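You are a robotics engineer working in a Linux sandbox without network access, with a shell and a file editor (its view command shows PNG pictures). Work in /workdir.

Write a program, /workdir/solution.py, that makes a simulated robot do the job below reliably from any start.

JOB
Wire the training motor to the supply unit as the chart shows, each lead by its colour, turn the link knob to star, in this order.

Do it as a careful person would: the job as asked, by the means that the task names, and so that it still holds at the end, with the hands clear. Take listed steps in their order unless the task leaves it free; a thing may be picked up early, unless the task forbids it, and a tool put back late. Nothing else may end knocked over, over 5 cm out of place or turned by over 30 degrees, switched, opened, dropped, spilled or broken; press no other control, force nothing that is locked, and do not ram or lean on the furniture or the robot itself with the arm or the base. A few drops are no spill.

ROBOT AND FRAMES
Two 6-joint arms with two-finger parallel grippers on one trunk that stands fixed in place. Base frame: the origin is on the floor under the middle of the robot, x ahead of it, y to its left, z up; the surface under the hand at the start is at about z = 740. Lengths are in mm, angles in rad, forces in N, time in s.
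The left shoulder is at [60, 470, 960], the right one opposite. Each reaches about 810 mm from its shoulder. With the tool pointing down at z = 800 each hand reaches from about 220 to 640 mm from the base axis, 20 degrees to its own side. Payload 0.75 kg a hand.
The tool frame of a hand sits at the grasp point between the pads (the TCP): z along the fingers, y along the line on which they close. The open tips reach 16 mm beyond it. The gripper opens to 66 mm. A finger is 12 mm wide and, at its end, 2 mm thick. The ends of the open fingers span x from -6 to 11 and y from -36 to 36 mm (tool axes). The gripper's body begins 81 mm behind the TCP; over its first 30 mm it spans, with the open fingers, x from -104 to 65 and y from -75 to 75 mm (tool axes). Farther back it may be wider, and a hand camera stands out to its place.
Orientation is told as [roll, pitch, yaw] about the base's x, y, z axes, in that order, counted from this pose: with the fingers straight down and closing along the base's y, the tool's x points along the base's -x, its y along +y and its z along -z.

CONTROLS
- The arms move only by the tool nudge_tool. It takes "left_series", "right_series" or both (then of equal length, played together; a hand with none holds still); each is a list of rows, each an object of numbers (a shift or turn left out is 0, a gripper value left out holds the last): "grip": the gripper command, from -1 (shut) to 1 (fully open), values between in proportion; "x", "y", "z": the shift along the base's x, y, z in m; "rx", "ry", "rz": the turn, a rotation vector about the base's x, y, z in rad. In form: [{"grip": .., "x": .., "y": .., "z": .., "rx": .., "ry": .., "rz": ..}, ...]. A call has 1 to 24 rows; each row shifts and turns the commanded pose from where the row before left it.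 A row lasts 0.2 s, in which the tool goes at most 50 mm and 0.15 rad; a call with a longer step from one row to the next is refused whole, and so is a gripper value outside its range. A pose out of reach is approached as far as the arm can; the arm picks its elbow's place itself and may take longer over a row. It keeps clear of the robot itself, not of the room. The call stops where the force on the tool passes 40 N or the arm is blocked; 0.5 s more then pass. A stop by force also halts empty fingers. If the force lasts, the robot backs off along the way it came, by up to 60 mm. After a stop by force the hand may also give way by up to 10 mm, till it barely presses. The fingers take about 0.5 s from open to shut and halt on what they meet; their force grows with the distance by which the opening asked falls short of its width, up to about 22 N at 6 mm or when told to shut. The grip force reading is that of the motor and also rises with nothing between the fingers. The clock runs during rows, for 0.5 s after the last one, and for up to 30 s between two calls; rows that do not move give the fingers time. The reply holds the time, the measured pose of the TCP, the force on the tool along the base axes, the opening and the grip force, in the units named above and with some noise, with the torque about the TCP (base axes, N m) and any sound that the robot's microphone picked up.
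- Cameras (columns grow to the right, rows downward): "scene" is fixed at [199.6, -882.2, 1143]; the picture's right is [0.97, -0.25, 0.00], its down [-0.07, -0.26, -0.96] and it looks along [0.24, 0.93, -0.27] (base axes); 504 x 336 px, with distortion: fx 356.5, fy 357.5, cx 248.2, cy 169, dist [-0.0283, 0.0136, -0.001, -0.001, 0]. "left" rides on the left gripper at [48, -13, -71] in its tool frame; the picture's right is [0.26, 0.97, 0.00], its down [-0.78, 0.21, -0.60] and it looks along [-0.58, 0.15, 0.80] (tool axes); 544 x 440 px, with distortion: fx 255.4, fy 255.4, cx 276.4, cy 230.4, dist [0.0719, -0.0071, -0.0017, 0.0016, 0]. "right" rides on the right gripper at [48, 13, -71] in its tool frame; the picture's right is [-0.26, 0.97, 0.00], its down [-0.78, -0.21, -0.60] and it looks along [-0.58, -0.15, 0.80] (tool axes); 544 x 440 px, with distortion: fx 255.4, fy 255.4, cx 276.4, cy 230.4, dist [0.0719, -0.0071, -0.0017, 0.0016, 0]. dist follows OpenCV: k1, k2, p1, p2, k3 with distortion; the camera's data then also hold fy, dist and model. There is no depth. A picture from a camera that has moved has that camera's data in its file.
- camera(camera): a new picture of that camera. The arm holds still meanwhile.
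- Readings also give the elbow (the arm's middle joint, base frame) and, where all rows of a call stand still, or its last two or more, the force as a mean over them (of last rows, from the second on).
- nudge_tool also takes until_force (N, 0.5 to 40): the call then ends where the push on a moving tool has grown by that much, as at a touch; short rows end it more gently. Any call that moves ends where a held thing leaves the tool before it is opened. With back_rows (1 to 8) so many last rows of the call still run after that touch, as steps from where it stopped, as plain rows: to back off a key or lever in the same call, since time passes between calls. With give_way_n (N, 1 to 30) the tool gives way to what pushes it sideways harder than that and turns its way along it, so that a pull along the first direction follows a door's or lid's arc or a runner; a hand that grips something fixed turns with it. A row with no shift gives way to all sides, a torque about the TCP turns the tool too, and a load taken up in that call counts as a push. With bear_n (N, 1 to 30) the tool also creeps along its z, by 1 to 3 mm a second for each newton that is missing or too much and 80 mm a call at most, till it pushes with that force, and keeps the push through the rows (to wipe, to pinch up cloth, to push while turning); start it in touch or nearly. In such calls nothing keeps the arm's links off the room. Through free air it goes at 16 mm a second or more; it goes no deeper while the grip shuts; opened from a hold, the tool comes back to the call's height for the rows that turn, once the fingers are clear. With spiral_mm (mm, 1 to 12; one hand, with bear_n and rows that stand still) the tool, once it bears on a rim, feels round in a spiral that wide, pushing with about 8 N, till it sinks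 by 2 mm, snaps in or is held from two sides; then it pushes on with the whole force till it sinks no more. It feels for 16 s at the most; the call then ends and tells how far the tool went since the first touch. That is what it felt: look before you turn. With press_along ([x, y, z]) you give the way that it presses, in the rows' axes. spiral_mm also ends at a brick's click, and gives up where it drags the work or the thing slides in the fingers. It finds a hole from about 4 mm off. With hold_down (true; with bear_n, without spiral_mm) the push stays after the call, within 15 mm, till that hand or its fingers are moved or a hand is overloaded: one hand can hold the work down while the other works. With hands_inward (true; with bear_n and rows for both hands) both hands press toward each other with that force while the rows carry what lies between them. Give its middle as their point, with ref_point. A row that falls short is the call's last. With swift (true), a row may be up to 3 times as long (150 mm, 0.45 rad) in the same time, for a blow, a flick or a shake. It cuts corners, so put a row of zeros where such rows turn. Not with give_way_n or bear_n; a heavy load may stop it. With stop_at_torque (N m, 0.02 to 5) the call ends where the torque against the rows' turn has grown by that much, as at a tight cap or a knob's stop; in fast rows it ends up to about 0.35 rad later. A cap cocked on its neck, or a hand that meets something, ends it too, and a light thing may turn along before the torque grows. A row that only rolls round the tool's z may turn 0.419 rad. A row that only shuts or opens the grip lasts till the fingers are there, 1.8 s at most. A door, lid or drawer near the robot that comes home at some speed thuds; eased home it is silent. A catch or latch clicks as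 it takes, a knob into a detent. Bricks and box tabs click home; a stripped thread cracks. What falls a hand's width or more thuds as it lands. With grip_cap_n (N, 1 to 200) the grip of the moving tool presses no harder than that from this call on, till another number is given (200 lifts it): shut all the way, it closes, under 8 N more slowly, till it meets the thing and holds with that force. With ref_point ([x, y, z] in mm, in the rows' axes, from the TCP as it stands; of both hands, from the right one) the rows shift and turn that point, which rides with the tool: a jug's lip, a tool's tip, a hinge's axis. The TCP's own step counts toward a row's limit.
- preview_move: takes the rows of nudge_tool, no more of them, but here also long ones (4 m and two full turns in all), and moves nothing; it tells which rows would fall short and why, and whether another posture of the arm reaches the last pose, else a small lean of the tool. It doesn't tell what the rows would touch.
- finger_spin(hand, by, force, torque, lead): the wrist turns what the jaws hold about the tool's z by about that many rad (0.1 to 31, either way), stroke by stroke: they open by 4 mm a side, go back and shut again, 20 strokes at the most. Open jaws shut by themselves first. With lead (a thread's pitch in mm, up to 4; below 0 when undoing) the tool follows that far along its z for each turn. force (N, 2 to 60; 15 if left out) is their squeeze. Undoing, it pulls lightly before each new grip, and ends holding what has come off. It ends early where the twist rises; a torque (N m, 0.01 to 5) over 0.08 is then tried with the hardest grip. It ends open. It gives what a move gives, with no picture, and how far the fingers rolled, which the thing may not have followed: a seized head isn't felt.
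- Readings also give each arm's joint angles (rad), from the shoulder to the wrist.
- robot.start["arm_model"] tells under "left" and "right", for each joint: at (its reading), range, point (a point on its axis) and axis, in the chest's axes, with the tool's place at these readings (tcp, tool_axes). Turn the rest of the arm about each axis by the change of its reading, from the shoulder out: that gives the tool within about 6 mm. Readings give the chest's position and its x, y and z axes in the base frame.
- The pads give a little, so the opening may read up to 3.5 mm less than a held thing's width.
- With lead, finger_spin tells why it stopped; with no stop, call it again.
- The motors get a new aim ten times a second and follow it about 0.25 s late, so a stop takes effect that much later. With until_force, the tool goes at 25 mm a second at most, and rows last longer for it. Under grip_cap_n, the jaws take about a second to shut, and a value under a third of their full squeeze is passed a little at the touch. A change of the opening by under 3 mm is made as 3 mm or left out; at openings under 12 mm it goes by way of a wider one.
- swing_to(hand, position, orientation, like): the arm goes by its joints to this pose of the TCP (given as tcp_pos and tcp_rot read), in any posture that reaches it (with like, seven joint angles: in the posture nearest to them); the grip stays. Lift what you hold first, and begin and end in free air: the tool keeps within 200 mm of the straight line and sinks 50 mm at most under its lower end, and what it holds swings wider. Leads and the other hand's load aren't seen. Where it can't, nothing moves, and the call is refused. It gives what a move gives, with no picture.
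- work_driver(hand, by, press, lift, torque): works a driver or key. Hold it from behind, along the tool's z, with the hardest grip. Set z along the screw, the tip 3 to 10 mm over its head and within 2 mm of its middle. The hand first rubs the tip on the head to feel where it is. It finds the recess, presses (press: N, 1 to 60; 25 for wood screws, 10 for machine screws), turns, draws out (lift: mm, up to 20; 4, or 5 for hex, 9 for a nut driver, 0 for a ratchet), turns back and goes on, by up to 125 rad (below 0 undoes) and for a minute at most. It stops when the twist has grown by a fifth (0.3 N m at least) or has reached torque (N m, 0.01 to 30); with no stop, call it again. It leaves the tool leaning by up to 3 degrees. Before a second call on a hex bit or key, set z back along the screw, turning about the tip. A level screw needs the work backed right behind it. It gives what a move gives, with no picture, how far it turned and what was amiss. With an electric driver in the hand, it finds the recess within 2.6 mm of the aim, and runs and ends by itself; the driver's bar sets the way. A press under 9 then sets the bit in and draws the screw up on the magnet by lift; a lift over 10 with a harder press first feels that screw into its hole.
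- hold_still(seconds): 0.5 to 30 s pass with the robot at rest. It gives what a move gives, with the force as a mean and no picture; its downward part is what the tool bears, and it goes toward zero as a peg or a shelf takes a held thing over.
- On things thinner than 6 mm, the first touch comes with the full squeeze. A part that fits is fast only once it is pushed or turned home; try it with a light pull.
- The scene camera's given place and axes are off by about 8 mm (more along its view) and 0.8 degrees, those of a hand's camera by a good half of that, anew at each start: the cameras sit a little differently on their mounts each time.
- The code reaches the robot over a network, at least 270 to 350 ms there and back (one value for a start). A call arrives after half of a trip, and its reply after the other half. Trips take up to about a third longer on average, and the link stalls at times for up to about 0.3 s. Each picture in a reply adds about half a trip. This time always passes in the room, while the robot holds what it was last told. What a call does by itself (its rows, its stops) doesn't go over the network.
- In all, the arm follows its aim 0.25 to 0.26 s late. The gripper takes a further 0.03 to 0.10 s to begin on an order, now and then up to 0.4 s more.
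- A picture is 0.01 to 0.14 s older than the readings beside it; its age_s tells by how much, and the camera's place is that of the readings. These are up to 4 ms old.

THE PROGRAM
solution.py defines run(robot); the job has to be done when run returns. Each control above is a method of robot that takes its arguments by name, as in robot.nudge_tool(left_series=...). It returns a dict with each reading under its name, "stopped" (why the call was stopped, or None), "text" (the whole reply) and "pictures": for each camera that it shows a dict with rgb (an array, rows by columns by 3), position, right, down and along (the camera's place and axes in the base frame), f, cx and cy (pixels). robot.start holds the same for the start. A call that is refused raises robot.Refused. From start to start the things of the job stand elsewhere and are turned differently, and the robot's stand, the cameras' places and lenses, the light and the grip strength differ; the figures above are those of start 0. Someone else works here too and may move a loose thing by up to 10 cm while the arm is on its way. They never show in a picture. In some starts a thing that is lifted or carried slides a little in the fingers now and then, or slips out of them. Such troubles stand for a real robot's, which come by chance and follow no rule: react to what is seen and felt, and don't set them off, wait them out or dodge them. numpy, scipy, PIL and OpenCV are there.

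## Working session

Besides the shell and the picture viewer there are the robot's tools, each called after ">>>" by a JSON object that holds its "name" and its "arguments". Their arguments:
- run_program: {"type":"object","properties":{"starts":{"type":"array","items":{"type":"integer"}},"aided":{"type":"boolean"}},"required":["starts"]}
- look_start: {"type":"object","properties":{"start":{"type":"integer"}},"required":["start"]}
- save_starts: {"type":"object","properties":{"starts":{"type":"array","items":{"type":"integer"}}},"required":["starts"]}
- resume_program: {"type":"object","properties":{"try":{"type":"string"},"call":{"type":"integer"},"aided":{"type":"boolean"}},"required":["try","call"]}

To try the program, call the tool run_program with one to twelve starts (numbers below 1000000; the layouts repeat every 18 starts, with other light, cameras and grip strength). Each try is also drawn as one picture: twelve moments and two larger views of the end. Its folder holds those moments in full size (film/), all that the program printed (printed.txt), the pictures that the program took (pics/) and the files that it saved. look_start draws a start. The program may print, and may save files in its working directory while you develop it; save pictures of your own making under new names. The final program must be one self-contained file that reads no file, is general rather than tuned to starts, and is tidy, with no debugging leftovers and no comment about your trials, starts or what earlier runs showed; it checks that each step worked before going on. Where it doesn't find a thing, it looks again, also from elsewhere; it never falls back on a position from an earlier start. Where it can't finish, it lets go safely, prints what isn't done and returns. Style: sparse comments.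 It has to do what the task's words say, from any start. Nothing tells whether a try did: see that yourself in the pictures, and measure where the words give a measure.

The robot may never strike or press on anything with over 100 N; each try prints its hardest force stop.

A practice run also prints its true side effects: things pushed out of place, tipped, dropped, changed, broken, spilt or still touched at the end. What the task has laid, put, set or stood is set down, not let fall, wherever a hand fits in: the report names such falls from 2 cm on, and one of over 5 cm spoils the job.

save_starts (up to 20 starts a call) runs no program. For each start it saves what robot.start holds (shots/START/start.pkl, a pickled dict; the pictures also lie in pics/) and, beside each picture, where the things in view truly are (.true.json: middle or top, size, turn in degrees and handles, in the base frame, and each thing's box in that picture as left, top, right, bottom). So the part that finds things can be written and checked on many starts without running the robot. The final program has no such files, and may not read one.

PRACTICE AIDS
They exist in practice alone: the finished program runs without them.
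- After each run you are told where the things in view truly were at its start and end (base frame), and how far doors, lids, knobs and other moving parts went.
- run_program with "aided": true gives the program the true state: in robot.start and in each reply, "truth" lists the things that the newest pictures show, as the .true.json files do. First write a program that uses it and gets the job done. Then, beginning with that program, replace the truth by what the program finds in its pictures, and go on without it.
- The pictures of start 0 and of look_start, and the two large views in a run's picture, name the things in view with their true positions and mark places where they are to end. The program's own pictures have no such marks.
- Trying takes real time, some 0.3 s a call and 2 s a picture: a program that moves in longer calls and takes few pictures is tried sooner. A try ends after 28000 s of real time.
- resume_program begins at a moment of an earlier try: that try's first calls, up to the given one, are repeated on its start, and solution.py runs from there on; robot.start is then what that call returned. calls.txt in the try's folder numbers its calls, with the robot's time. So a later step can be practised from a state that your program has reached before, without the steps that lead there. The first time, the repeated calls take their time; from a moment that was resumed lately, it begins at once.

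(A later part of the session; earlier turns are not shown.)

```bash
cd /workdir && cat src/c_arm.py src/d_see.py
```

```text
# Motion: true poses are turned into joint aims that allow for each joint's friction.

PLAY = np.radians([0.25, 0.72, 0.45, 0.15, 0.12, 0.15])
SAG = np.radians([0.0, -0.5, -1.0, 0.0, 0.2, 0.0])
STIFFNESS = np.array([90.0, 170.0, 200.0, 45.0, 130.0, 30.0])
FULL_OPENING = 66.0
REACH = 588.0
TRUNK_FRONT, TRUNK_TOP, SHOULDER_FRONT = 186.0, 852.0, 140.0
LONGEST_LEAD = 88.0


def edge_points(corners):
    """Points along the edges of a solid that is given by its cross-sections, four corners each."""
    rings = np.reshape(corners, (-1, 4, 3))[:, [0, 1, 3, 2]]
    edges = [(a, b) for ring in rings for a, b in zip(ring, np.roll(ring, 1, 0))]
    edges += [(a, b) for low, high in zip(rings, rings[1:]) for a, b in zip(low, high)]
    return np.vstack([np.linspace(a, b, int(np.linalg.norm(b - a) / 7) + 2) for a, b in edges])


@functools.lru_cache
def hand_shape(opening):
    """Points on the fingers, their rail, the camera and the gripper's housing, in the tool's axes."""
    blocks = (((-105, -78), (-38, 22), (-75, 75)), ((-95, -66), (36, 66), (-30, 30)), ((-135, -83), (-110, -38), (-40, 40)))
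    parts = [finger_corners(opening, side) for side in (1, -1)]
    parts += [[(x, y, z) for z, x, y in itertools.product(*block)] for block in blocks]
    return np.vstack([edge_points(part) for part in parts])


class Trouble(Exception):
    """A step that did not work."""


class Arm:
    def __init__(self, robot, hand):
        self.robot, self.hand, self.side = robot, hand, 1 if hand == "left" else -1
        self.chain = Chain(robot.start, hand)
        self.play, self.aim, self.asked = np.zeros(6), None, None
        self.busy, self.tugged, self.held, self.heard = False, False, None, ""
        self.read(robot.start)

    def read(self, reply):
        joints = np.array(reply[self.hand + "_joint angles"])[JOINTS]
        p, _, points, axes = self.chain.links(joints)
        J = np.cross(axes, p - points).T
        self.q = joints + J.T @ np.linalg.solve(J @ J.T + 4e4 * np.eye(3), reply[self.hand + "_tcp_pos"] - p)
        self.force = np.array(reply[self.hand + "_contact_force"], float)
        self.opening = reply[self.hand + "_gripper_width"]
        self.heard += str(reply.get("heard", ""))
        self.reply = reply  #D

    @property
    def pose(self):
        return self.chain.true_pose(self.q)

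    def stretch(self, p, R):
        """The distance from the shoulder to the wrist at this pose."""
        chain = self.chain
        return np.linalg.norm(p - R[:, 2] * np.linalg.norm(chain.tcp - chain.points[4]) - chain.points[1])

    def pulled_in(self, p, R):
        """The place moved toward the shoulder as far as it takes to reach it."""
        for _ in range(40):
            if self.stretch(p, R) > REACH + 2:
                p = p + 2 * unit((self.chain.points[1] - p) * [1, 1, 0])
        return p

    def joints_for(self, p, R, near):
        q = self.chain.solve(p, R, near + self.chain.error[:6]) if self.stretch(p, R) < REACH + 12 else None
        if q is None or np.min((q - self.chain.error[:6] - self.chain.limits.T) * [[1], [-1]]) < 0.02:
            raise Trouble(f"the {self.hand} arm cannot reach {np.round(p)}")
        return q - self.chain.error[:6]

    def posture(self, p, R):
        """The joints for a pose anywhere in reach, with the elbow up."""
        offset = p - self.chain.points[1]
        near = np.array([-self.side * np.arctan2(offset[1], offset[0]), 0.3, 1.2, 0, 1.5, 0])
        near[5] = np.angle(np.exp(1j * turn_between(self.chain.pose(near)[1], R) @ self.chain.links(near)[3][5]))
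        return self.joints_for(p, R, near)

    def reaches(self, p, R, roll=2.85):
        """Whether the arm takes this pose with its wrist bent and rolled no farther, and its hand clear of the robot's body."""
        try:
            q = self.posture(p, R)
        except Trouble:
            return False
        place, axes = self.chain.pose(q)
        x, _, z = (place + hand_shape(26) @ axes.T).T
        clear = np.all(x > np.where(z < TRUNK_TOP, TRUNK_FRONT, SHOULDER_FRONT))
        return clear and self.stretch(p, R) <= REACH and q[4] > 0.25 and abs(q[5]) < roll

    def nudge(self, rows, **options):
        reply = self.robot.nudge_tool(**{self.hand + "_series": rows}, **options)
        self.read(reply)
        if reply["stopped"]:
            self.aim, self.play = None, -SAG
            note("STOP", reply["stopped"])  #D
        return reply["stopped"]

    def rows_for(self, aims):
        poses = [self.chain.pose(aim) for aim in aims]
        rows = []
        for (p0, R0), (p1, R1) in zip(poses, poses[1:]):
            shift, twist = p1 - p0, turn_between(R0, R1)
            n = int(max(np.linalg.norm(shift) / 48, np.linalg.norm(twist) / 0.145)) + 1
            rows += [dict(zip(("x", "y", "z", "rx", "ry", "rz"), map(float, np.r_[shift / 1000, twist] / n)))] * n
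        return rows

    def follow(self, path):
        """Runs through a list of joint positions; returns why it stopped, or None."""
        last, play = self.q, self.play
        aims = [last + SAG + play]
        for q in path:
            play = np.clip(play + 15 * (q - last), -PLAY, PLAY)
            aims.append(q + SAG + play)
            last = q
        rows, before = self.rows_for(aims), self.q
        for k in range(0, len(rows), 24):
            stopped = self.nudge(rows[k:k + 24])
            if stopped:
                return stopped
        slipped = (np.abs(self.q - before) > 0.003) & (np.abs(play) == PLAY)
        self.play = np.where(slipped, play + (last - self.q) / 2, np.clip(play + last - self.q, -PLAY, PLAY))
        return None

    def line(self, poses, step=35.0, start=None, slow=True):
        """Joint positions along straight lines through the poses, slowing toward the end."""
        path, q = [], self.q if start is None else start
        p0, R0 = self.chain.true_pose(q)
        for k, (p1, R1) in enumerate(poses):
            twist = turn_between(R0, R1)
            n = int(max(np.linalg.norm(p1 - p0) / step, np.linalg.norm(twist) / 0.13)) + 1
            shares = np.arange(1, n + 1) / n
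            if slow and k == len(poses) - 1:
                shares = np.r_[shares[:-1], 1 - np.array([0.45, 0.15, 0]) / n]
            for s in shares:
                q = self.joints_for(p0 + s * (p1 - p0), turn(s * twist) @ R0, q)
                path.append(q)
            p0, R0 = p1, R1
        return path

    def sweep(self, start, goal):
        """Joint positions that take the tool straight between two postures and turn it as the joints allow."""
        (p0, R0), (p1, R1) = self.chain.true_pose(start), self.chain.true_pose(goal)
        n = int(max(np.linalg.norm(p1 - p0) / 44, np.abs(goal - start).max() / 0.13, np.linalg.norm(turn_between(R0, R1)) / 0.13)) + 1
        path = []
        for share in np.arange(1, n + 1) / n:
            q = start + share * (goal - start)
            p, R = p0 + share * (p1 - p0), self.chain.true_pose(q)[1]
            with contextlib.suppress(Trouble):
                q = self.joints_for(p, R, q)
            path.append(q)
        return path

    def push(self, point, way, force, R):
        """Slides a point of the tool on with this force and attitude, each joint aimed ahead as far as its softness takes."""
        start = self.q + SAG + self.play if self.aim is None else self.aim
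        p = self.pose[0] + self.pose[1] @ point - R @ point
        q = self.joints_for(p + 0.7 * way, R, self.q)
        idle = q + SAG + np.clip(3 * (self.joints_for(p + 5 * way, R, q) - q), -PLAY, PLAY)
        p, R, points, axes = self.chain.links(q + self.chain.error[:6])
        full = idle + np.cross(axes, p + R @ point - points) @ force / 1000 / STIFFNESS
        lead = np.linalg.norm(self.chain.pose(full)[0] - self.chain.pose(self.q)[0])
        # An aim that leads too far is not kept between calls, so such a push is a pulse.
        self.aim = full if lead < LONGEST_LEAD else idle + (full - idle) * 0.85 * LONGEST_LEAD / lead
        return self.nudge(self.rows_for([*np.linspace(start, full, 4), *[full, full, self.aim] * bool(lead >= LONGEST_LEAD)]))

    def ease(self):
        if self.aim is not None:
            start, self.aim, self.play = self.aim, None, np.zeros(6)
            self.nudge(self.rows_for(np.linspace(start, self.q + SAG, 4)))

    def feel_round(self, way):
        self.ease()
        self.nudge([{"x": 0.0}] * 2, press_along=list(map(float, way)), bear_n=9, spiral_mm=5)

    def move(self, p, R, via=(), step=35.0):
        return self.follow(self.line([*via, (np.asarray(p, float), R)], step))

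    def grip(self, opening):
        if opening != self.asked:
            self.nudge([{"grip": float(np.clip(2 * opening / FULL_OPENING - 1, -1, 1))}])
            self.asked = opening

    def look(self):
        reply = self.robot.camera(camera=self.hand)
        self.heard += str(reply.get("heard", ""))
        return View(reply["pictures"][self.hand], self.chain, self.q, self.opening)


# Colours: judged against the bench mat, since each camera has its own cast and exposure.

COLOURS = ("brown", "black", "grey", "blue", "green")


def ramp(value, low, high):
    return np.clip((value - low) / (high - low), 0, 1)


def tints(pixels):
    """Red and blue over green."""
    log = np.log(pixels + 2.0)
    return log[:, ::2] - log[:, 1:2]


def mat_tint(views):
    """The mat's tint as this camera sees it; it is a little warmer than that of the fingers."""
    fingers = np.concatenate([v.rgb[v.fingers(0)][::9] for v in views])
    guess = np.median(tints(fingers[fingers.max(1) < 110]), axis=0) + [0.035, -0.105]
    spots = np.array([[x, y, BENCH] for x in range(290, 470, 5) for y in range(-250, 250, 5)], float)
    seen = np.concatenate([v.sample(v.rgb, spots)[v.shows(spots)] for v in views])
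    seen = tints(seen[seen.max(1) < 242])
    return np.median([*seen[np.abs(seen - guess).max(1) < 0.07], *[guess] * 100], axis=0)


@functools.lru_cache(maxsize=3)
def colour_maps(view):
    """For each colour, how well each pixel has it, from 0 to 1."""
    rgb = cv2.GaussianBlur(view.rgb.astype(np.float32), (0, 0), 0.7)
    log = np.log(rgb + 6)
    red, blue = (log[..., 2 * k] - log[..., 1] - np.float32(view.chain.tint[k]) for k in (0, 1))
    burnt = ramp(rgb[..., 0] - max(232, np.percentile(rgb[::3, ::3, 0], 99.5)), -17, -3)
    mat = ((np.abs(red) < 0.07) & (np.abs(blue) < 0.08) & (rgb[..., 1] > 70)) | (rgb.max(2) > 245) | (burnt > 0.6)
    usual = np.median(log[..., 1][mat]) if mat.sum() > 2000 else np.log(200.0)
    near = [cv2.GaussianBlur(a.astype(np.float32), (0, 0), 18) for a in (log[..., 1] * mat, mat)]
    light = log[..., 1] - (near[0] + 0.05 * np.float32(usual)) / (near[1] + 0.05)
    maps = {"blue": ramp(blue - red, 0.42, 0.75) * ramp(blue, 0.2, 0.4),
            "green": ramp(-red, 0.17, 0.4) * ramp(blue, 0.25, 0.1),
            "brown": ramp(red, 0.06, 0.17) * ramp(-light, 0.1, 0.3),
            "red": ramp(red, 0.3, 0.5), "burnt": burnt}
    plain = 1 - np.max([maps[c] for c in ("blue", "green", "brown")], axis=0)
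    neutral = ramp(blue - red, 0.05, 0.21)
    maps["black"] = plain * ramp(-light + 0.25 * neutral, 0.72, 0.95)
    maps["grey"] = plain * neutral * (1 - maps["black"]) * (1 - burnt) * (1 - cv2.dilate(maps["blue"], np.ones((5, 5))))
    maps["mat"] = 1 - np.max([maps[c] for c in COLOURS], axis=0)
    return maps


# The two units: each has a row of five sockets with coloured rings on its front.

RING_RADIUS, SOCKET_PITCH, SOCKET_HEIGHT = 10.0, 40.0, 48.0
UNIT_SIZE = np.array([87.0, 216.0, 80.0])
RINGS = {"supply": (None, None, None, "blue", "green"), "motor": ("green", "red", "red", "red", "blue")}


class Solid:
    """A box that the hands must keep clear of."""

    def __init__(self, centre, axes, size):
        self.centre, self.axes, self.half = centre, axes, np.asarray(size) / 2

    def distance(self, points):
        out = np.abs((points - self.centre) @ self.axes) - self.half
        return np.linalg.norm(np.maximum(out, 0), axis=-1) + np.minimum(out.max(-1), 0)

    def hides(self, view, points):
        eye = (view.place - self.centre) @ self.axes
        ray = (points - view.place) @ self.axes + 1e-9
        a, b = (-self.half - eye) / ray, (self.half - eye) / ray
        enter, leave = np.minimum(a, b).max(-1), np.maximum(a, b).min(-1)
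        return (enter < leave) & (enter < 1) & (leave > 0)


class Unit:
    def __init__(self, name, middle, yaw):
        self.name, self.middle, self.yaw = name, np.array(middle, float), yaw

    @property
    def axes(self):
        """Inward, to the left, up."""
        return turn(self.yaw * UP)

    @property
    def sockets(self):
        return self.middle - SOCKET_PITCH * np.arange(-2, 3)[:, None] * self.axes[:, 1]

    def solid(self, margin=0.0):
        offset = [UNIT_SIZE[0] / 2, 0, UNIT_SIZE[2] / 2 - SOCKET_HEIGHT]
        return Solid(self.middle + self.axes @ offset, self.axes, UNIT_SIZE + 2 * margin)


def nearest_point(places, rays):
    across = np.eye(3) - rays[:, :, None] * rays[:, None]
    return np.linalg.solve(across.sum(0) + 1e-9 * np.eye(3), np.einsum("nij,nj->i", across, places))


def ring_blobs(view):
    """Coloured ellipses, each with the ray to it and the distance at which it has a ring's size."""
    maps, hidden, found = colour_maps(view), view.fingers(2), []
    for colour in ("green", "blue", "red"):
        mask = ((maps[colour] > 0.5) & ~hidden).astype(np.uint8)
        for outline in cv2.findContours(mask, cv2.RETR_EXTERNAL, cv2.CHAIN_APPROX_NONE)[0]:
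            if not 16 < len(outline) < 250:
                continue
            filled = cv2.drawContours(np.zeros_like(mask), [outline], 0, 1, cv2.FILLED)
            rays = view.rays(view.straighten(cv2.findNonZero(filled)))
            flat, spread, _ = np.linalg.svd((rays - rays.mean(0)) / np.sqrt(len(rays)), full_matrices=False)
            within = np.linalg.norm(flat[:, :2], axis=1) * np.sqrt(len(rays)) < 2.05
            if within.mean() > 0.97 and spread[1] > 0.3 * spread[0]:
                found.append((colour, view.place, unit(rays.mean(0)), RING_RADIUS / (2 * spread[0])))
    return found


def find_units(views):
    """The units whose rings the views agree on."""
    blobs = [b for v in views for b in ring_blobs(v)]
    if len(blobs) < 8:
        return {}
    colours, places, rays, ranges = (np.array(a) for a in zip(*blobs))

    def agree(point, colour, within):
        reach = point - places
        ahead = np.sum(reach * rays, 1)
        off = np.linalg.norm(reach - ahead[:, None] * rays, axis=1)
        return (colours == colour) & (off < within) & (np.abs(ahead / ranges - 1) < 0.25)

    rings = {"green": [], "blue": [], "red": []}
    for i, j in itertools.combinations(range(len(blobs)), 2):
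        if colours[i] == colours[j] and rays[i] @ rays[j] < 0.98:
            point = nearest_point(places[[i, j]], rays[[i, j]])
            backers = agree(point, colours[i], 3.0)
            if backers[i] and backers[j] and abs(point[2] - BENCH - SOCKET_HEIGHT) < 30:
                point = nearest_point(places[backers], rays[backers])
                if all(np.linalg.norm(point - other) > 2 for other in rings[colours[i]]):
                    rings[colours[i]].append(point)
    units = {}
    for name, row in RINGS.items():
        best = 4
        for (i, first), (j, second) in itertools.combinations([r for r in enumerate(row) if r[1]], 2):
            for a, b in itertools.product(rings[first], rings[second]):
                step = (a - b) / (j - i)
                if abs(np.linalg.norm(step) - SOCKET_PITCH) > 3 or step[1] < 25 or abs(step[2]) > 3:
                    continue
                trial = Unit(name, a + (i - 2) * step, np.arctan2(-step[0], step[1]))
                votes = sum(agree(s, c, 3.0).sum() for s, c in zip(trial.sockets, row) if c)
                if votes > best:
                    units[name], best = trial, votes
    return units


def sight_ring(view, socket, axes, within=3.5, hidden=None):
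    """Where a ring's rim is centred on the plane of its face, or None where it is not plain to see."""
    toward = socket - view.place
    pixel = np.linalg.norm(toward) / view.f[0]
    if unit(toward) @ axes[:, 0] < 0.3 or pixel > 1.5:
        return None
    angles, radii = np.arange(48) * np.pi / 24, np.arange(-4, 4.01, 0.25)
    spokes = np.c_[np.cos(angles), np.sin(angles)]
    image = np.sqrt(cv2.GaussianBlur(view.rgb.astype(np.float32), (0, 0), 0.6))
    shift = np.zeros(2)
    for reach in (within, 1.5):
        points = socket + (shift + spokes[:, None] * (RING_RADIUS + radii)[:, None]) @ axes[:, 1:].T
        shown = view.shows(points) & (True if hidden is None else ~hidden(points))
        slope = np.gradient(ndimage.gaussian_filter1d(view.sample(image, points), 1.5, axis=1), axis=1)
        strength = np.maximum(slope.sum(2), 0) * ndimage.binary_erosion(shown, np.ones((1, 7)))
        grid = np.arange(-reach, reach + 0.01, 0.25)
        moves = np.array(list(itertools.product(grid, grid)))
        index = np.clip(np.round((moves @ spokes.T + 4) * 4).astype(int), 0, len(radii) - 1)
        move = moves[np.sqrt(strength[np.arange(48), index]).sum(1).argmax()]
        window = np.abs(radii - (spokes @ move)[:, None]) < 1.3
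        weight = (strength * window) ** 3
        edge = (weight @ radii) / (weight.sum(1) + 1e-12)
        peak = (strength * window).max(1)
        use = (peak > max(0.12, 0.3 * np.percentile(peak, 85))) & (shown | ~window).all(1)
        for _ in range(2):
            if use.sum() < 16 or np.linalg.eigvalsh(spokes[use].T @ spokes[use])[0] < 4:
                return None
            move = np.linalg.lstsq(spokes[use], edge[use], rcond=None)[0]
            use &= np.abs(edge - spokes @ move) < 0.5
        shift = shift + move
    return socket + axes[:, 1:] @ shift if use.sum() >= 16 else None


def ring_tracks(units, views):
    """For each socket of each unit, its sightings."""
    tracks = {}
    for box in units.values():
        for k, socket in enumerate(box.sockets):
            seen = [(i, sight_ring(v, socket, box.axes)) for i, v in enumerate(views)]
            tracks[box.name, k] = [(i, views[i].straighten(views[i].project(p))[0]) for i, p in seen if p is not None]
    return tracks


def fit_unit(box, views, tracks):
    """Sets the unit where its rings were sighted; returns how many sightings agree."""
    sightings = [(k, views[i], spot) for k in range(5) for i, spot in tracks[box.name, k]]
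    if len(sightings) < 6:
        return 0

    def miss(x):
        sockets = Unit(box.name, x[:3], x[3] / 100).sockets
        local = np.array([(sockets[k] - v.place) @ v.axes for k, v, _ in sightings])
        return (local[:, :2] - local[:, 2:] * [spot for _, _, spot in sightings]).ravel()

    fit = least_squares(miss, np.r_[box.middle, 100 * box.yaw], loss="cauchy", f_scale=0.5)
    box.middle, box.yaw = fit.x[:3], fit.x[3] / 100
    return int((np.linalg.norm(fit.fun.reshape(-1, 2), axis=1) < 1).sum())


# The chart stands behind the supply unit. Its rows of dots run in the order of the sockets.

def chart_plane(supply, marks):
    """A point on the chart, and its axes to the right and upward."""
    local = (marks - supply.middle) @ supply.axes
    local = local[(local[:, 0] > UNIT_SIZE[0] + 10) & (local[:, 0] < 400) & (np.abs(local[:, 1] - 30) < 160) & (local[:, 2] > 35)]
    if len(local) < 12:
        return None
    terms, chance = np.c_[np.ones(len(local)), local[:, 1:]], np.random.default_rng(0)
    picks = [chance.choice(len(local), 3, replace=False) for _ in range(200)]
    fits = [np.abs(terms @ np.linalg.lstsq(terms[k], local[k, 0], rcond=None)[0] - local[:, 0]) < 2 for k in picks]
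    agree = max(fits, key=np.sum)
    depth, skewed, lean = np.linalg.lstsq(terms[agree], local[agree, 0], rcond=None)[0]
    right = supply.axes @ unit([-skewed, -1, 0])
    upward = supply.axes @ [lean, 0, 1]
    return supply.middle + supply.axes @ [depth + 90 * lean, 0, 90], right, unit(upward - right * (upward @ right))


def chart_picture(plane, units, views):
    """The chart seen square on, a pixel to a millimetre, with its paper made white."""
    centre, right, upward = plane
    points = centre + np.arange(-360, 260)[None, :, None] * right - np.arange(-170, 150)[:, None, None] * upward
    total, count = np.zeros(points.shape), np.zeros(points.shape[:2])
    for view in views:
        toward = centre - view.place
        shown = view.shows(points, 6) & ~np.any([u.solid(4).hides(view, points) for u in units.values()], axis=0)
        if shown.mean() < 0.1 or unit(toward) @ np.cross(upward, right) < 0.5 or np.linalg.norm(toward) > 520:
            continue
        picture = view.sample(view.rgb, points).astype(np.float32) + 1
        paper = np.dstack([ndimage.maximum_filter(ndimage.uniform_filter(c * shown, 5), 45) for c in picture.transpose(2, 0, 1)])
        weight = shown * ramp(-paper.min(2), -262, -245)
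        total += weight[..., None] * picture / np.maximum(paper, 1)
        count += weight
    return ((total + 1e-3) / (count[..., None] + 1e-3)).astype(np.float32)


def ink_colour(ink):
    red, green, blue = np.log(ink + 0.02)
    if blue - red > 0.35 and blue > green + 0.15:
        return "blue"
    if green - red > 0.25:
        return "green"
    if red - blue > 0.3:
        return "brown"
    return "black" if green < -0.75 else "grey"


def read_chart(picture):
    """For each colour, the numbers of its sockets on the supply and the motor; None where it isn't legible."""
    ink = 1 - picture.min(2)
    solid = cv2.morphologyEx(ink, cv2.MORPH_OPEN, cv2.getStructuringElement(cv2.MORPH_ELLIPSE, (11, 11)))
    spots = cv2.GaussianBlur(solid, (0, 0), 4) - cv2.GaussianBlur(solid, (0, 0), 10)
    dots = np.argwhere((spots == ndimage.maximum_filter(spots, 25)) & (spots > 0.04))
    columns, smooth = [], cv2.GaussianBlur(picture, (0, 0), 2)
    for top, bottom in itertools.combinations(dots, 2):
        height, slant = bottom - top
        if 70 < height < 220 and abs(slant) < 0.06 * height:
            apart = np.linalg.norm(np.linspace(top, bottom, 5)[:, None] - dots, axis=2)
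            column = dots[apart.argmin(1)]
            colours = [ink_colour(smooth[r, c]) for r, c in column]
            if apart.min(1).max() < 3.5 and set(colours) == set(COLOURS):
                columns.append((top[1], colours))
    if len(columns) != 2:
        return None
    (_, supply), (_, motor) = sorted(columns)
    return {colour: {"supply": supply.index(colour), "motor": motor.index(colour)} for colour in COLOURS}
```

```bash
cd /workdir && cat src/e_plug.py src/f_site.py
```

```text
# Plugs. A plug's own axes: along its pin, to the left, up; its place is the middle of its body.

HALF_BODY, HALF_WIDTH, PIN_TIP, TAIL_END, LEAD_LENGTH = 16.0, 6.5, 32.0, 28.0, 550.0
BODY = np.array([corner * (np.array([HALF_BODY, HALF_WIDTH, HALF_WIDTH]) - 1.1 * (1 - axis))
                 for corner in itertools.product((-1, 1), repeat=3) for axis in np.eye(3)])
TOP = BODY[BODY[:, 2] > 6]


def round_part(*sections):
    angles = np.arange(12) * np.pi / 6
    return np.array([[x, r * np.cos(a), r * np.sin(a)] for x, r in sections for a in angles])


TAIL = round_part((-HALF_BODY, 4.4), (-TAIL_END, 2.5))
CORD = round_part((-TAIL_END, 2.5), (-TAIL_END - 10, 4.0))
PIN = round_part((HALF_BODY, 2.0), (PIN_TIP - 1.4, 2.0), (PIN_TIP, 0.9))


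def changes(x=(0,), y=(0,), z=(0,), pitch=(0,), yaw=(0,)):
    return np.array(list(itertools.product(x, y, z, (0,), pitch, yaw)), float)


LYING = changes(np.arange(-4, 4.1), np.arange(-2, 2.1), (-2, 0, 2, 5), (-0.12, 0, 0.12), (-0.1, 0, 0.1))
ON_BENCH = (3, 3, 2.5, 0.03, 0.06, 0.15)
STANDING_OUT = changes(x=np.arange(-13, 3.1, 0.5), y=(-1.5, 0, 1.5))
SLIPPED = changes(x=np.arange(-7, 7.1, 0.7), z=np.arange(-7, 4.1), pitch=np.arange(-0.36, 0.37, 0.04))


class Plug:
    def __init__(self, colour, place, axes, score=0.0):
        self.colour, self.place, self.axes, self.score = colour, np.array(place, float), axes, score
        self.under = set()

    def at(self, local):
        return self.place + np.asarray(local, float) @ self.axes.T

    def moved(self, change):
        """Shifted and turned in its own axes."""
        return Plug(self.colour, self.at(change[:3]), self.axes @ turn(change[3:]), self.score)

    def solid(self):
        return Solid(self.at([-2, 0, 0]), self.axes, [2 * HALF_BODY + 12, 2 * HALF_WIDTH, 2 * HALF_WIDTH])


class BenchMap:
    """The colours on a patch of the bench, seen from above."""
    CELL, STEP = 1.25, 5.0

    def __init__(self, views, solids, low, high, height):
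        self.low, self.height = np.array(low, float), height
        x, y = np.meshgrid(*(np.arange(a, b, self.CELL) for a, b in zip(low, high)), indexing="ij")
        grid, names = np.dstack([x, y, np.full_like(x, height)]), COLOURS + ("mat",)
        total, weight = np.zeros(x.shape + (len(names),), np.float32), np.zeros(x.shape, np.float32)
        for view, rows in itertools.product(views, [slice(k, k + 60) for k in range(0, len(x), 60)]):
            points = grid[rows]
            distance = np.linalg.norm(view.place - points, axis=2)
            steep = (view.place[2] - height) / distance
            shown = view.shows(points) & (steep > 0.5) & (distance < 520)
            for solid in solids:
                shown[shown] = ~solid.hides(view, points[shown])
            if shown.any():
                seen = view.sample(np.dstack([colour_maps(view)[c] for c in names + ("burnt",)]), points)
                worth = shown * steep ** 4 * (300 / distance) ** 2 * (1 - 0.7 * seen[..., -1])
                total[rows] += worth[..., None] * seen[..., :-1]
                weight[rows] += worth
        self.known = (weight > 0).astype(np.float32)
        self.maps = dict(zip(names, (total / np.maximum(weight, 1e-6)[..., None]).transpose(2, 0, 1)))
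        bare = cv2.morphologyEx(np.uint8((self.maps["mat"] > 0.5) | (weight == 0)), cv2.MORPH_OPEN, np.ones((6, 6)))
        patches = ndimage.label(cv2.morphologyEx(bare, cv2.MORPH_CLOSE, np.ones((25, 25))))[0]
        self.on_mat = np.float32(patches == 1 + np.argmax(np.bincount(patches.ravel(), self.known.ravel(), 2)[1:]))

    def value(self, image, points):
        cells = (np.asarray(points)[..., :2] - self.low) / self.CELL
        return ndimage.map_coordinates(image, np.moveaxis(cells, -1, 0), order=1, mode="nearest")

    def plugs(self, colour):
        """Whatever looks like a plug of this colour, the best first."""
        own = self.maps[colour]
        # Glare turns a black plug's flat top grey, but not its round tail.
        top = own + 0.9 * self.maps["grey"] * (colour == "black")
        core, known = (cv2.GaussianBlur(a, (0, 0), 3.5 / self.CELL) for a in (top, self.known))
        core = core / np.maximum(known, 0.7) * (ndimage.maximum_filter(own, 51) > 0.5)
        around = cv2.blur(self.maps["mat"], (45, 45)) / np.maximum(cv2.blur(self.known, (45, 45)), 0.05)
        peaks = np.argwhere((core == ndimage.maximum_filter(core, 9)) & (core > 0.55) & (around > 0.3))
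        parts = [np.array(list(itertools.product(x, y)), float) for x, y in (
            (np.linspace(-14, 14, 8), (-4.5, -1.5, 1.5, 4.5)), (np.linspace(-14, 14, 8), (-12, 12)),
            (np.linspace(-38, -20, 6), (0,)), ((-30, -26, -22, 22, 26, 30), (-7.5, 7.5)), ((40, 43, 46), (-3, 0, 3)),
            ((24, 28), (0,)))]
        weights = (1, -0.6, 0.35, -0.4, -0.3, 0 if colour == "grey" else -0.15)
        yaws = np.arange(72) * np.pi / 36
        frames = turn(yaws[:, None] * UP)
        shifts = np.array(list(itertools.product(np.arange(-8, 8.1, 2), (-1.5, 0, 1.5))))
        found = []
        for peak in sorted(peaks, key=lambda k: -core[tuple(k)])[:90]:
            centre = self.low + peak * self.CELL
            spots = [centre + np.einsum("aij,spj->aspi", frames[:, :2, :2], shifts[:, None] + part) for part in parts]
            score = sum(w * self.value(image, at).mean(2) for w, image, at in zip(weights, [top, top] + 4 * [own], spots))
            a, s = np.unravel_index(score.argmax(), score.shape)
            plug = Plug(colour, np.r_[centre + frames[a, :2, :2] @ shifts[s], self.height - 1], frames[a], score.max())
            if plug.score > 0.5:
                plug.score *= (0.5 + 0.5 * self.cord(plug)) * self.tail_matches(plug) * (1 - 0.7 * self.stripe(plug))
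                plug.score *= 0.55 + 0.45 * self.value(self.on_mat, plug.at(BODY)).mean()
                found.append(plug)
        best = []
        for plug in sorted(found, key=lambda p: -p.score):
            if plug.score > 0.45 and all(np.linalg.norm(plug.place - p.place) > 22 for p in best):
                best.append(plug)
        return best

    def stripe(self, plug):
        """How plainly its colour runs straight on past both ends, as that of a line on the bench does, from 0 to 1."""
        angle = np.linspace(-0.1, 0.1, 9)[:, None, None]
        line = np.r_[-75:-37:4, 38:76:4][:, None] * np.dstack([np.cos(angle), np.sin(angle), 0 * angle])
        left, middle, right = (self.value(self.maps[plug.colour], plug.at(line + [0, y, 0])) for y in (-9, 0, 9))
        return float(ramp(np.percentile(middle - np.maximum(left, right), 15, axis=-1).max(), 0.1, 0.35))

    def tail_matches(self, plug):
        """Tells black from grey by the tail, from 0 to 1."""
        spots = plug.at([[x, y, 0] for x in np.arange(-34, -18, 2) for y in (-1, 1)])
        blacker = np.mean(self.value(self.maps["black"] - self.maps["grey"], spots))
        return float(ramp({"black": blacker, "grey": -blacker}.get(plug.colour, 1), -0.2, 0.1))

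    def cord(self, plug):
        """How plainly a thin cord of its colour runs over the mat from the plug's tail, from 0 to 1."""
        run = np.arange(0, 45, 3.0)
        start, first, second = np.array(list(itertools.product(np.linspace(-0.3, 0.3, 7), *[np.linspace(-0.04, 0.04, 9)] * 2))).T
        angle = start[:, None] + first[:, None] * np.minimum(run, 21) + second[:, None] * np.maximum(run - 21, 0)
        along = np.dstack([-np.cos(angle), np.sin(angle), 0 * angle]) @ plug.axes.T
        line, aside = plug.at([-TAIL_END, 0, 0]) + 3 * np.cumsum(along, 1), 7 * np.cross(UP, along)
        own, mat = self.maps[plug.colour], self.maps["mat"]
        beside = np.maximum(*(self.value(own, line + k * aside) for k in (1, -1)))
        on_mat = 0.3 + 0.7 * np.minimum(*(self.value(mat, line + k * aside) for k in (1, -1)))
        seen = self.value(self.known, line)
        plain = ramp(self.value(own, line) - beside, 0.1, 0.5) * on_mat
        return float(np.max((plain * seen + 0.5 * (1 - seen)).mean(1)))

    def follow_cord(self, plug, steps=24):
        """Places along the plug's cord, a step apart: x, y, the heading and how plain the cord is to see there."""
        own, bends = self.maps[plug.colour], np.linspace(-0.3, 0.3, 9)
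        tracks, totals = np.array([[[*plug.at([-TAIL_END, 0, 0])[:2], heading(plug.axes) + np.pi, 0]]]), np.zeros(1)
        for _ in range(steps):
            x, y, angle, _ = np.repeat(tracks[:, -1], len(bends), 0).T
            bend = np.tile(bends, len(tracks))
            along = np.column_stack([np.cos(angle + bend), np.sin(angle + bend)])
            spots, aside = np.column_stack([x, y]) + self.STEP * along, 7 * along[:, ::-1] * [-1, 1]
            plain = self.value(own, spots) - np.maximum(self.value(own, spots + aside), self.value(own, spots - aside))
            totals = np.repeat(totals, len(bends)) + plain - 2 * bend ** 2
            best = np.argsort(-totals)[:200]
            ends = np.column_stack([spots, angle + bend, plain])[best, None]
            tracks, totals = np.hstack([tracks[best // len(bends)], ends]), totals[best]
        return tracks[0]

    def foreign(self, colour):
        """The maps of the other colours; glare on black passes for grey, so that one is left out."""
        return {c: self.maps[c] for c in COLOURS if c != colour and (c, colour) != ("grey", "black")}

    def lying_over(self, plug):
        """The colours of the cords that cross over this plug or the start of its cord."""
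        track = self.follow_cord(plug)
        track = track[:1 + max(np.flatnonzero(track[:, 3] > 0.4), default=0), :2]
        path = np.vstack([plug.at([[x, 0, 0] for x in np.arange(12, -TAIL_END, -self.STEP)])[:, :2], track])
        line = np.linspace(path[:-1], path[1:], 4, endpoint=False, axis=1).reshape(-1, 2)
        own = self.value(self.maps[plug.colour], line)
        return {c for c, image in self.foreign(plug.colour).items() if np.sum(self.value(image, line) - own > 0.45) >= 2}

    def clear_cord(self, colour):
        """Places where a cord of this colour lies on the mat with nothing beside it, each with its heading."""
        spots = self.low + self.CELL * np.argwhere((self.maps[colour] > 0.55) & (self.on_mat > 0))[::3]
        angles = np.arange(18) * np.pi / 18
        frames = turn(angles[:, None] * UP)[:, :2, :2]
        middle, beside = (spots[:, None, None] + np.einsum("aij,pj->api", frames, list(itertools.product(np.arange(-16, 17, 4), y)))
                          for y in ((0,), (-13, -8, 8, 13)))
        plain = self.value(self.maps[colour], middle).mean(2) + 2 * (self.value(self.maps["mat"], beside).mean(2) - 1)
        return [(spot, angles[row.argmax()]) for spot, row in zip(spots, plain) if row.max() > 0.45]


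def back_to_front(plug, view):
    """Whether the end that is taken for the pin is as thick as a tail, and the other one is not."""
    side, widths = unit(np.cross(plug.axes[:, 0], plug.place - view.place)), []
    body = Solid(plug.place, plug.axes, [2 * HALF_BODY, 2 * HALF_WIDTH + 1, 2 * HALF_WIDTH + 1])
    for end in (-1, 1):
        lines = plug.at([[[end * x, 0, 0]] for x in range(18, 23)]) + np.arange(-7, 7.1, 0.5)[:, None] * side
        lines = lines[view.shows(lines).all(1) & ~body.hides(view, lines).any(1)]
        if not len(lines):
            return False
        own = view.sample(colour_maps(view)[plug.colour], lines)
        own = np.maximum(own - np.minimum(own[:, :3].mean(1), own[:, -3:].mean(1))[:, None], 0)
        widths.append(np.median(0.5 * own.sum(1) / np.maximum(own.max(1), 0.3)))
    return widths[0] < 5 and widths[1] > 6


def outline(plug, view, body=BODY):
    """Points on the plug's visible edges, in its own axes, with their normals in the picture and their kind."""
    parts = {"body": body, "tail": TAIL, "pin": PIN, "cord": CORD}
    pixels = {name: view.project(plug.at(part)).astype(np.float32) for name, part in parts.items()}
    hulls = {name: cv2.convexHull(p, returnPoints=False)[:, 0] for name, p in pixels.items()}
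    points, normals, kinds = [], [], []
    for name in ("body", "tail", "pin"):
        others = [pixels[other][hulls[other]] for other in parts if other != name]
        for i, j in zip(hulls[name], np.roll(hulls[name], -1)):
            a, b = pixels[name][i], pixels[name][j]
            n = int(min(np.round(np.linalg.norm(b - a) / 2 + 0.2), 40))
            normal = unit([b[1] - a[1], a[0] - b[0] + 1e-9])
            normal *= np.sign(normal @ (a - pixels[name].mean(0)))
            for share in (np.arange(n) + 0.5) / n:
                if all(cv2.pointPolygonTest(o, tuple(map(float, a + share * (b - a))), True) < -1.5 for o in others):
                    points.append(parts[name][i] + share * (parts[name][j] - parts[name][i]))
                    normals.append(normal)
                    kinds.append(name)
    return np.array(points), np.array(normals), np.array(kinds)


class EdgeFinder:
    """How well the edges in a picture bear out a plug's outline."""
    OFFSETS = np.arange(-16, 16.01, 0.5)

    def __init__(self, view, colour, solids, body):
        self.view, self.solids, self.body, maps = view, solids, body, colour_maps(view)
        self.own = maps[colour] + {"black": 0.6 * maps["grey"], "grey": 0.4 * maps["black"]}.get(colour, 0)
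        self.foreign = np.max([maps[c] for c in COLOURS if c != colour and {c, colour} != {"black", "grey"}], axis=0)
        self.image = cv2.GaussianBlur(view.rgb.astype(np.float32), (0, 0), 0.6)
        self.free = np.pad(~view.fingers(3)[2:-2, 2:-2], 2).astype(np.float32)

    def profiles(self, plug):
        """For each outline point: edges across it of the right and of any kind, its slopes, whether it counts and is covered."""
        local, normals, kinds = outline(plug, self.view, self.body)
        points = plug.at(local)
        keep = self.view.sample(self.free, points) > 0.99
        for solid in self.solids:
            keep &= ~solid.hides(self.view, points)
        if keep.sum() < 8:
            return (np.zeros((0, len(self.OFFSETS))),) * 2 + (np.zeros((0, 6)), keep[:0], keep[:0])
        local, normals, kinds, pixels = local[keep], normals[keep], kinds[keep], self.view.project(points[keep])
        lines = (pixels[:, None] + self.OFFSETS[:, None] * normals[:, None]).astype(np.float32)
        image, own, foreign, free = (cv2.remap(a, lines[..., 0], lines[..., 1], cv2.INTER_LINEAR)
                                     for a in (self.image, self.own, self.foreign, self.free))
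        covered = (foreign - own)[:, (self.OFFSETS < 0) & (self.OFFSETS > -3)].mean(1) > 0.3
        slope = np.linalg.norm(ndimage.gaussian_filter1d(image, 1.2, axis=1, order=1), axis=2) * (free > 0.99)
        level = np.sqrt(image.mean((1, 2)))[:, None]
        own = np.pad(ndimage.uniform_filter1d(own, 4, axis=1), ((0, 0), (4, 4)), mode="edge")
        inner, outer, edge = own[:, :-8], own[:, 8:], slope / (slope + 0.9 * level + 1e-6)
        fitting = np.where(kinds[:, None] == "pin", 0.7 * (1 - 0.8 * outer), 0.1 + 0.2 * inner + 0.7 * ramp(inner - outer, 0, 0.7))
        moves = [self.view.project(plug.moved(d).at(local)) - pixels for d in 1e-3 * np.eye(6)]
        return fitting * edge, edge * ramp(inner, 0.1, 0.5), np.einsum("kni,ni->nk", moves, normals) / 1e-3, kinds != "pin", covered


def fit_plug(plug, views, spread, solids=(), search=None, body=BODY):
    """The pose near the given one that fits the pictures; its score is the share of the outline that is borne out."""
    finders, start, change = [EdgeFinder(v, plug.colour, solids, body) for v in views], plug, np.zeros(6)
    offsets, prior = EdgeFinder.OFFSETS, np.diag(np.array(spread, float) ** -2)
    for window in (None,) * 2 * (search is not None) + (3.0, 2.0, 1.5, 1.2, 1.2):
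        strength, plain, J, counts, covered = (np.concatenate(a) for a in zip(*(f.profiles(plug) for f in finders)))
        if len(J) < 25:
            return Plug(plug.colour, start.place, start.axes)
        if window is None:
            index = np.clip(np.round(2 * ((search - change) @ J.T - offsets[0])).astype(int), 0, len(offsets) - 1)
            gain = ndimage.gaussian_filter1d(strength, 1.5, axis=1)[np.arange(len(J)), index].sum(1)
            change = search[np.argmax(gain - 0.25 * np.sum(search ** 2 * np.diag(prior), 1))]
        else:
            near = strength * np.exp(-0.5 * (offsets / window) ** 2)
            peak = offsets[near.argmax(1)]
            weight = (strength * (np.abs(offsets - peak[:, None]) <= 1.5)) ** 4
            miss, sure = weight @ offsets / (weight.sum(1) + 1e-12), near.max(1)
            weight = sure / (1 + (miss / (0.6 * window)) ** 2)
            change = change + np.linalg.solve((J.T * weight) @ J + prior, (J.T * weight) @ miss - prior @ change)
        plug = start.moved(change)
    borne = (plain[np.arange(len(J)), near.argmax(1)] > 0.2) & (np.abs(miss) < 1.5)
    plug.score = float(np.sum(borne & counts & ~covered) / max(np.sum(counts & ~covered), 0.7 * counts.sum(), 1))
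    return plug


# The bench: what stands and lies where, and how the hands get about on it.

# Poses for the left hand, mirrored for the right: x, y, z, roll, pitch, yaw.
BENCH_VIEWS = [(320, 380, 1000, 0.0, 0.1, 0.0), (450, 350, 1000, 0.0, 0.05, 0.2), (470, 170, 990, -0.2, 0.05, -0.1),
               (380, 100, 1000, -0.15, -0.1, 0.0), (300, 120, 1000, 0.0, 0.1, 0.2)]
UNIT_VIEWS = [(400, 40, 930, -0.4, 0.1, 1.1), (400, 80, 885, -0.45, -0.3, 0.0), (330, 60, 890, -0.2, -0.55, -0.3),
              (330, 200, 890, 0.1, -0.55, -0.2), (380, 320, 885, 0.2, -0.35, -0.6), (410, 350, 950, 0.0, -0.35, -1.2)]
SPARE_VIEWS = [(360, 260, 1050, 0.0, -0.45, -0.2), (360, 120, 1060, -0.2, -0.4, 0.2), (300, 30, 960, -0.3, -0.45, 0.0),
               (340, 300, 940, 0.2, -0.5, 0.2)]
REST = (300, 430, 1020, 0.0, 0.0, 0.0)
FINGERTIP = np.array([2.25, 0.0, 16.0])
SIGHT = unit([-0.24, 0.0, 0.97])


def leaning(arm, p, angle):
    """A turn that leans the hand back toward its shoulder."""
    return turn(angle * unit(np.cross(UP, arm.chain.points[1] - p)))


class Site:
    def __init__(self, robot):
        self.arms = [Arm(robot, hand) for hand in HANDS]
        self.units, self.wiring, self.loose, self.seated, self.not_there = {}, None, [], {}, []
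        self.slope = np.array([0.0, 0.0, BENCH])

    def bench(self, p):
        return self.slope @ [p[0], p[1], 1]

    def solids(self, margin=0.0, but=None):
        solids = [box.solid(margin) for box in self.units.values()]
        if "motor" in self.units:
            box = self.units["motor"]
            solids += [Solid(box.middle + box.axes @ centre, box.axes, size) for centre, size in
                       (([55, 0, 43], [40, 40, 22]), ([145, 0, 8], [110, 150, 112]))]
        return solids + [plug.solid() for plug in self.seated.values() if plug is not but]

    def clearance(self, p, R, opening, solids, held=None):
        shape = hand_shape(round(opening))
        if held is not None:
            shape = np.vstack([shape, held.at(BODY), held.at(PIN[-12:])])
        points = p + shape @ R.T
        return min([s.distance(points).min() for s in solids if s.distance(p) < 220], default=99.0)

    def travel(self, arm, p, R):
        """Up, across and down, by the lowest way that is clear."""
        for other in self.arms:
            if other is not arm and other.busy:
                self.rest(other)
        arm.busy = True
        solids, held, (p0, R0) = self.solids(), arm.held, arm.pose
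        ends = [(p0, R0), (np.asarray(p, float), R)]
        room = min(6.0, *(self.clearance(a, b, arm.opening, solids, held) - 1 for a, b in ends))
        short = bool(np.linalg.norm(p - p0) < 40 and np.linalg.norm(turn_between(R0, R)) < 0.3)
        for height in (0,) * short + (90, 125, 160, 210):
            tops = [(arm.pulled_in(np.r_[a[:2], max(a[2], self.bench(a) + height)], b), b) for a, b in ends]
            rise = arm.line([tops[0]], 45, slow=False) if np.linalg.norm(tops[0][0] - p0) > 2 else []
            across = arm.sweep((rise or [arm.q])[-1], arm.posture(*tops[1])) if height else []
            path = rise + across + arm.line([ends[1]], 30, start=(rise + across or [arm.q])[-1])
            if all(self.clearance(*arm.chain.true_pose(q), arm.opening, solids, held) > room for q in path):
                if arm.follow(path):
                    arm.tugged = True
                    raise Trouble(f"the {arm.hand} hand met something on its way")
                return
        raise Trouble(f"the {arm.hand} hand has no clear way")

    def visit(self, arm, pose):
        x, y, z, roll, pitch, yaw = pose
        self.travel(arm, np.array([x, y * arm.side, z], float), attitude(roll * arm.side, pitch, yaw * arm.side))

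    def rest(self, arm):
        self.visit(arm, REST)
        arm.busy = False

    def look_around(self, arm, poses):
        views = []
        for pose in poses:
            self.visit(arm, pose)
            arm.grip(FULL_OPENING)
            views.append(arm.look())
            keep("survey", views[-1])  #D
        return views

    def look_down(self, arm, target, yaw, distance=210.0, pitch=0.0):
        """A picture with the target in the part that the fingers leave free."""
        options = itertools.product(np.radians(np.arange(0, 41, 5)), 0.6 * np.arange(4, -5, -1))
        for lean, twist in sorted(options, key=lambda option: option[0] + 0.15 * option[1] ** 2):
            R = leaning(arm, target, lean) @ attitude(0, pitch, yaw + twist)
            p = target - R @ (arm.chain.mount[0] + distance * SIGHT)
            if arm.reaches(p, R) and self.clearance(p, R, FULL_OPENING, self.solids()) > 8:
                self.travel(arm, p, R)
                arm.grip(FULL_OPENING)
                return arm.look()
        raise Trouble(f"the {arm.hand} hand cannot look at {np.round(target)}")

    def survey(self):
        """Calibrates the arms, and finds the units, the wiring and the plugs."""
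        chains = [arm.chain for arm in self.arms]
        for arm in self.arms:
            self.rest(arm)
        views = [v for arm in self.arms for v in self.look_around(arm, BENCH_VIEWS + UNIT_VIEWS)]
        for attempt in range(2):
            support, marks = calibrate(chains, views)
            note("support", support)  #D
            for chain in chains:
                chain.tint = mat_tint([v for v in views if v.chain is chain])
            colour_maps.cache_clear()
            self.units = find_units(views)
            if len(self.units) == 2:
                plane = chart_plane(self.units["supply"], marks)
                self.wiring = plane and read_chart(chart_picture(plane, self.units, views))
            borne = [sum(n >= 15 for n, v in zip(support, views) if v.chain is chain) for chain in chains]
            note("units", list(self.units), self.wiring, borne)  #D
            if self.wiring and min(borne) >= 4 or attempt:
                break
            views += [v for arm in self.arms for v in self.look_around(arm, SPARE_VIEWS)]
        if not self.wiring:
            raise Trouble("the chart cannot be read" if len(self.units) == 2 else "the units were not found")
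        tracks = ring_tracks(self.units, views)
        for box in self.units.values():
            fit_unit(box, views, tracks)
        self.slope[2] = np.mean([box.middle[2] for box in self.units.values()]) - SOCKET_HEIGHT
        for arm, name in zip(self.arms[::-1], ("motor", "supply")):
            views += self.look_at_sockets(arm, self.units[name])
        tracks = ring_tracks(self.units, views)
        calibrate(chains, views, [t for t in tracks.values() if len(t) > 2])
        for box in self.units.values():
            fit_unit(box, views, tracks)
            note(box.name, box.middle, np.degrees(box.yaw), [len(tracks[box.name, k]) for k in range(5)])  #D
        LOG["err"] = {a.hand: a.chain.error.copy() for a in self.arms}  #D
        self.find_loose(views)
        points = [p.place - HALF_WIDTH * UP for p in self.loose]
        points = np.array(points + [s - SOCKET_HEIGHT * UP for box in self.units.values() for s in box.sockets[::2]])
        terms = np.c_[points[:, :2], np.ones(len(points))]
        self.slope = least_squares(lambda x: np.r_[terms @ x - points[:, 2], 100 * x[:2]], self.slope, loss="cauchy").x
        note("bench", self.slope * [1e3, 1e3, 1], terms @ self.slope - points[:, 2])  #D

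    def look_at_sockets(self, arm, box):
        views = []
        for socket in box.sockets[::2]:
            for lean in np.radians(np.arange(0, 36, 5)):
                R = leaning(arm, socket, lean) @ attitude(0, -0.3, box.yaw)
                p = socket + box.axes @ [-75, 0, 25]
                if arm.reaches(p, R) and self.clearance(p, R, arm.opening, self.solids()) > 15:
                    self.travel(arm, p, R)
                    views.append(arm.look())
                    keep("sockets", views[-1])  #D
                    break
        return views

    def fit_lying(self, plug, views, spread=ON_BENCH, search=LYING):
        """A plug's pose on the bench or on what lies there."""
        def worth(seen):
            return seen.score - 0.08 * max(0, self.bench(seen.place) + HALF_WIDTH - 2 - seen.place[2])

        # A grey plug's sides may take on the mat's colour, so that only its top stands out.
        bodies = (BODY, TOP) if plug.colour == "grey" else (BODY,)
        return max((fit_plug(plug, views, spread, self.solids(), search, body) for body in bodies), key=worth)

    def plugs_in(self, views, bench_map, colour, expected=None):
        """The plugs of a colour on a map whose outlines the best of the pictures bear out."""
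        found = []
        for guess in bench_map.plugs(colour)[:6] + ([Plug(colour, expected.place, expected.axes)] if expected else []):
            guess.place[2] = self.bench(guess.place) + HALF_WIDTH
            near = [v for v in views if v.shows(guess.at(BODY)).all() and unit(v.place - guess.place)[2] > 0.6]
            near = sorted(near, key=lambda v: np.linalg.norm(v.place - guess.place))[:3]
            if near:
                plug = self.fit_lying(guess, near)
                if back_to_front(plug, near[0]):
                    note("FLIP", colour, plug.place, plug.score)  #D
                    plug = self.fit_lying(plug.moved([0, 0, 0, 0, 0, np.pi]), near)
                LOG["cands"].append((len(LOG["calls"]), colour, plug.place, guess.score, plug.score, len(near)))  #D
                if plug.score > (0.62 if guess.score else 0.9) and all(np.linalg.norm(plug.place - p.place) > 22 for p in found):
                    doubt = sum(0.3 for p in self.not_there if p.colour == colour and np.linalg.norm(p.place - plug.place) < 20)
                    doubt += 0.4 * (1 - bench_map.value(bench_map.on_mat, plug.at(BODY)).mean())
                    found.append(Plug(colour, plug.place, plug.axes, plug.score + 0.5 * guess.score - doubt))
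        return sorted(found, key=lambda p: -p.score)

    def find_loose(self, views, before=()):
        """Notes the likeliest plugs; one that was seen before and is missing now is taken to lie where it did."""
        bench_map, self.loose = BenchMap(views, self.solids(4), (190, -560), (640, 560), self.bench([400, 0]) + 7.5), []
        for colour in filter(self.open_sockets, COLOURS):
            wired = [p.place for p in self.seated.values() if p.colour == colour]
            found = [p for p in self.plugs_in(views, bench_map, colour)
                     if p.score > 0.8 and all(np.linalg.norm(p.place - end) < LEAD_LENGTH for end in wired)]
            found += [Plug(colour, old.place, old.axes, 0.9) for old in before
                      if old.colour == colour and all(p.score < 0.9 or np.linalg.norm(p.place - old.place) > 150 for p in found)]
            self.loose += sorted(found, key=lambda p: -p.score)[:len(self.open_sockets(colour))]
        note("loose", *[f"{p.colour}{p.place[:2].astype(int)}{p.score:.2f}" for p in self.loose])  #D
        return bench_map

    def scan(self):
        """Finds the loose plugs anew, with more pictures while some are in doubt; returns the map."""
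        views, before = [], self.loose
        for poses in (BENCH_VIEWS, UNIT_VIEWS[1:5], SPARE_VIEWS):
            views += [v for arm in sorted(self.arms, key=lambda arm: not arm.busy) for v in self.look_around(arm, poses)]
            bench_map = self.find_loose(views, before)
            if self.count() == 10 and all(plug.score > 0.95 for plug in self.loose):
                break
        return bench_map

    def count(self):
        return len(self.loose) + len(self.seated)

    def open_sockets(self, colour):
        return [name for name in RINGS if (name, colour) not in self.seated]
```

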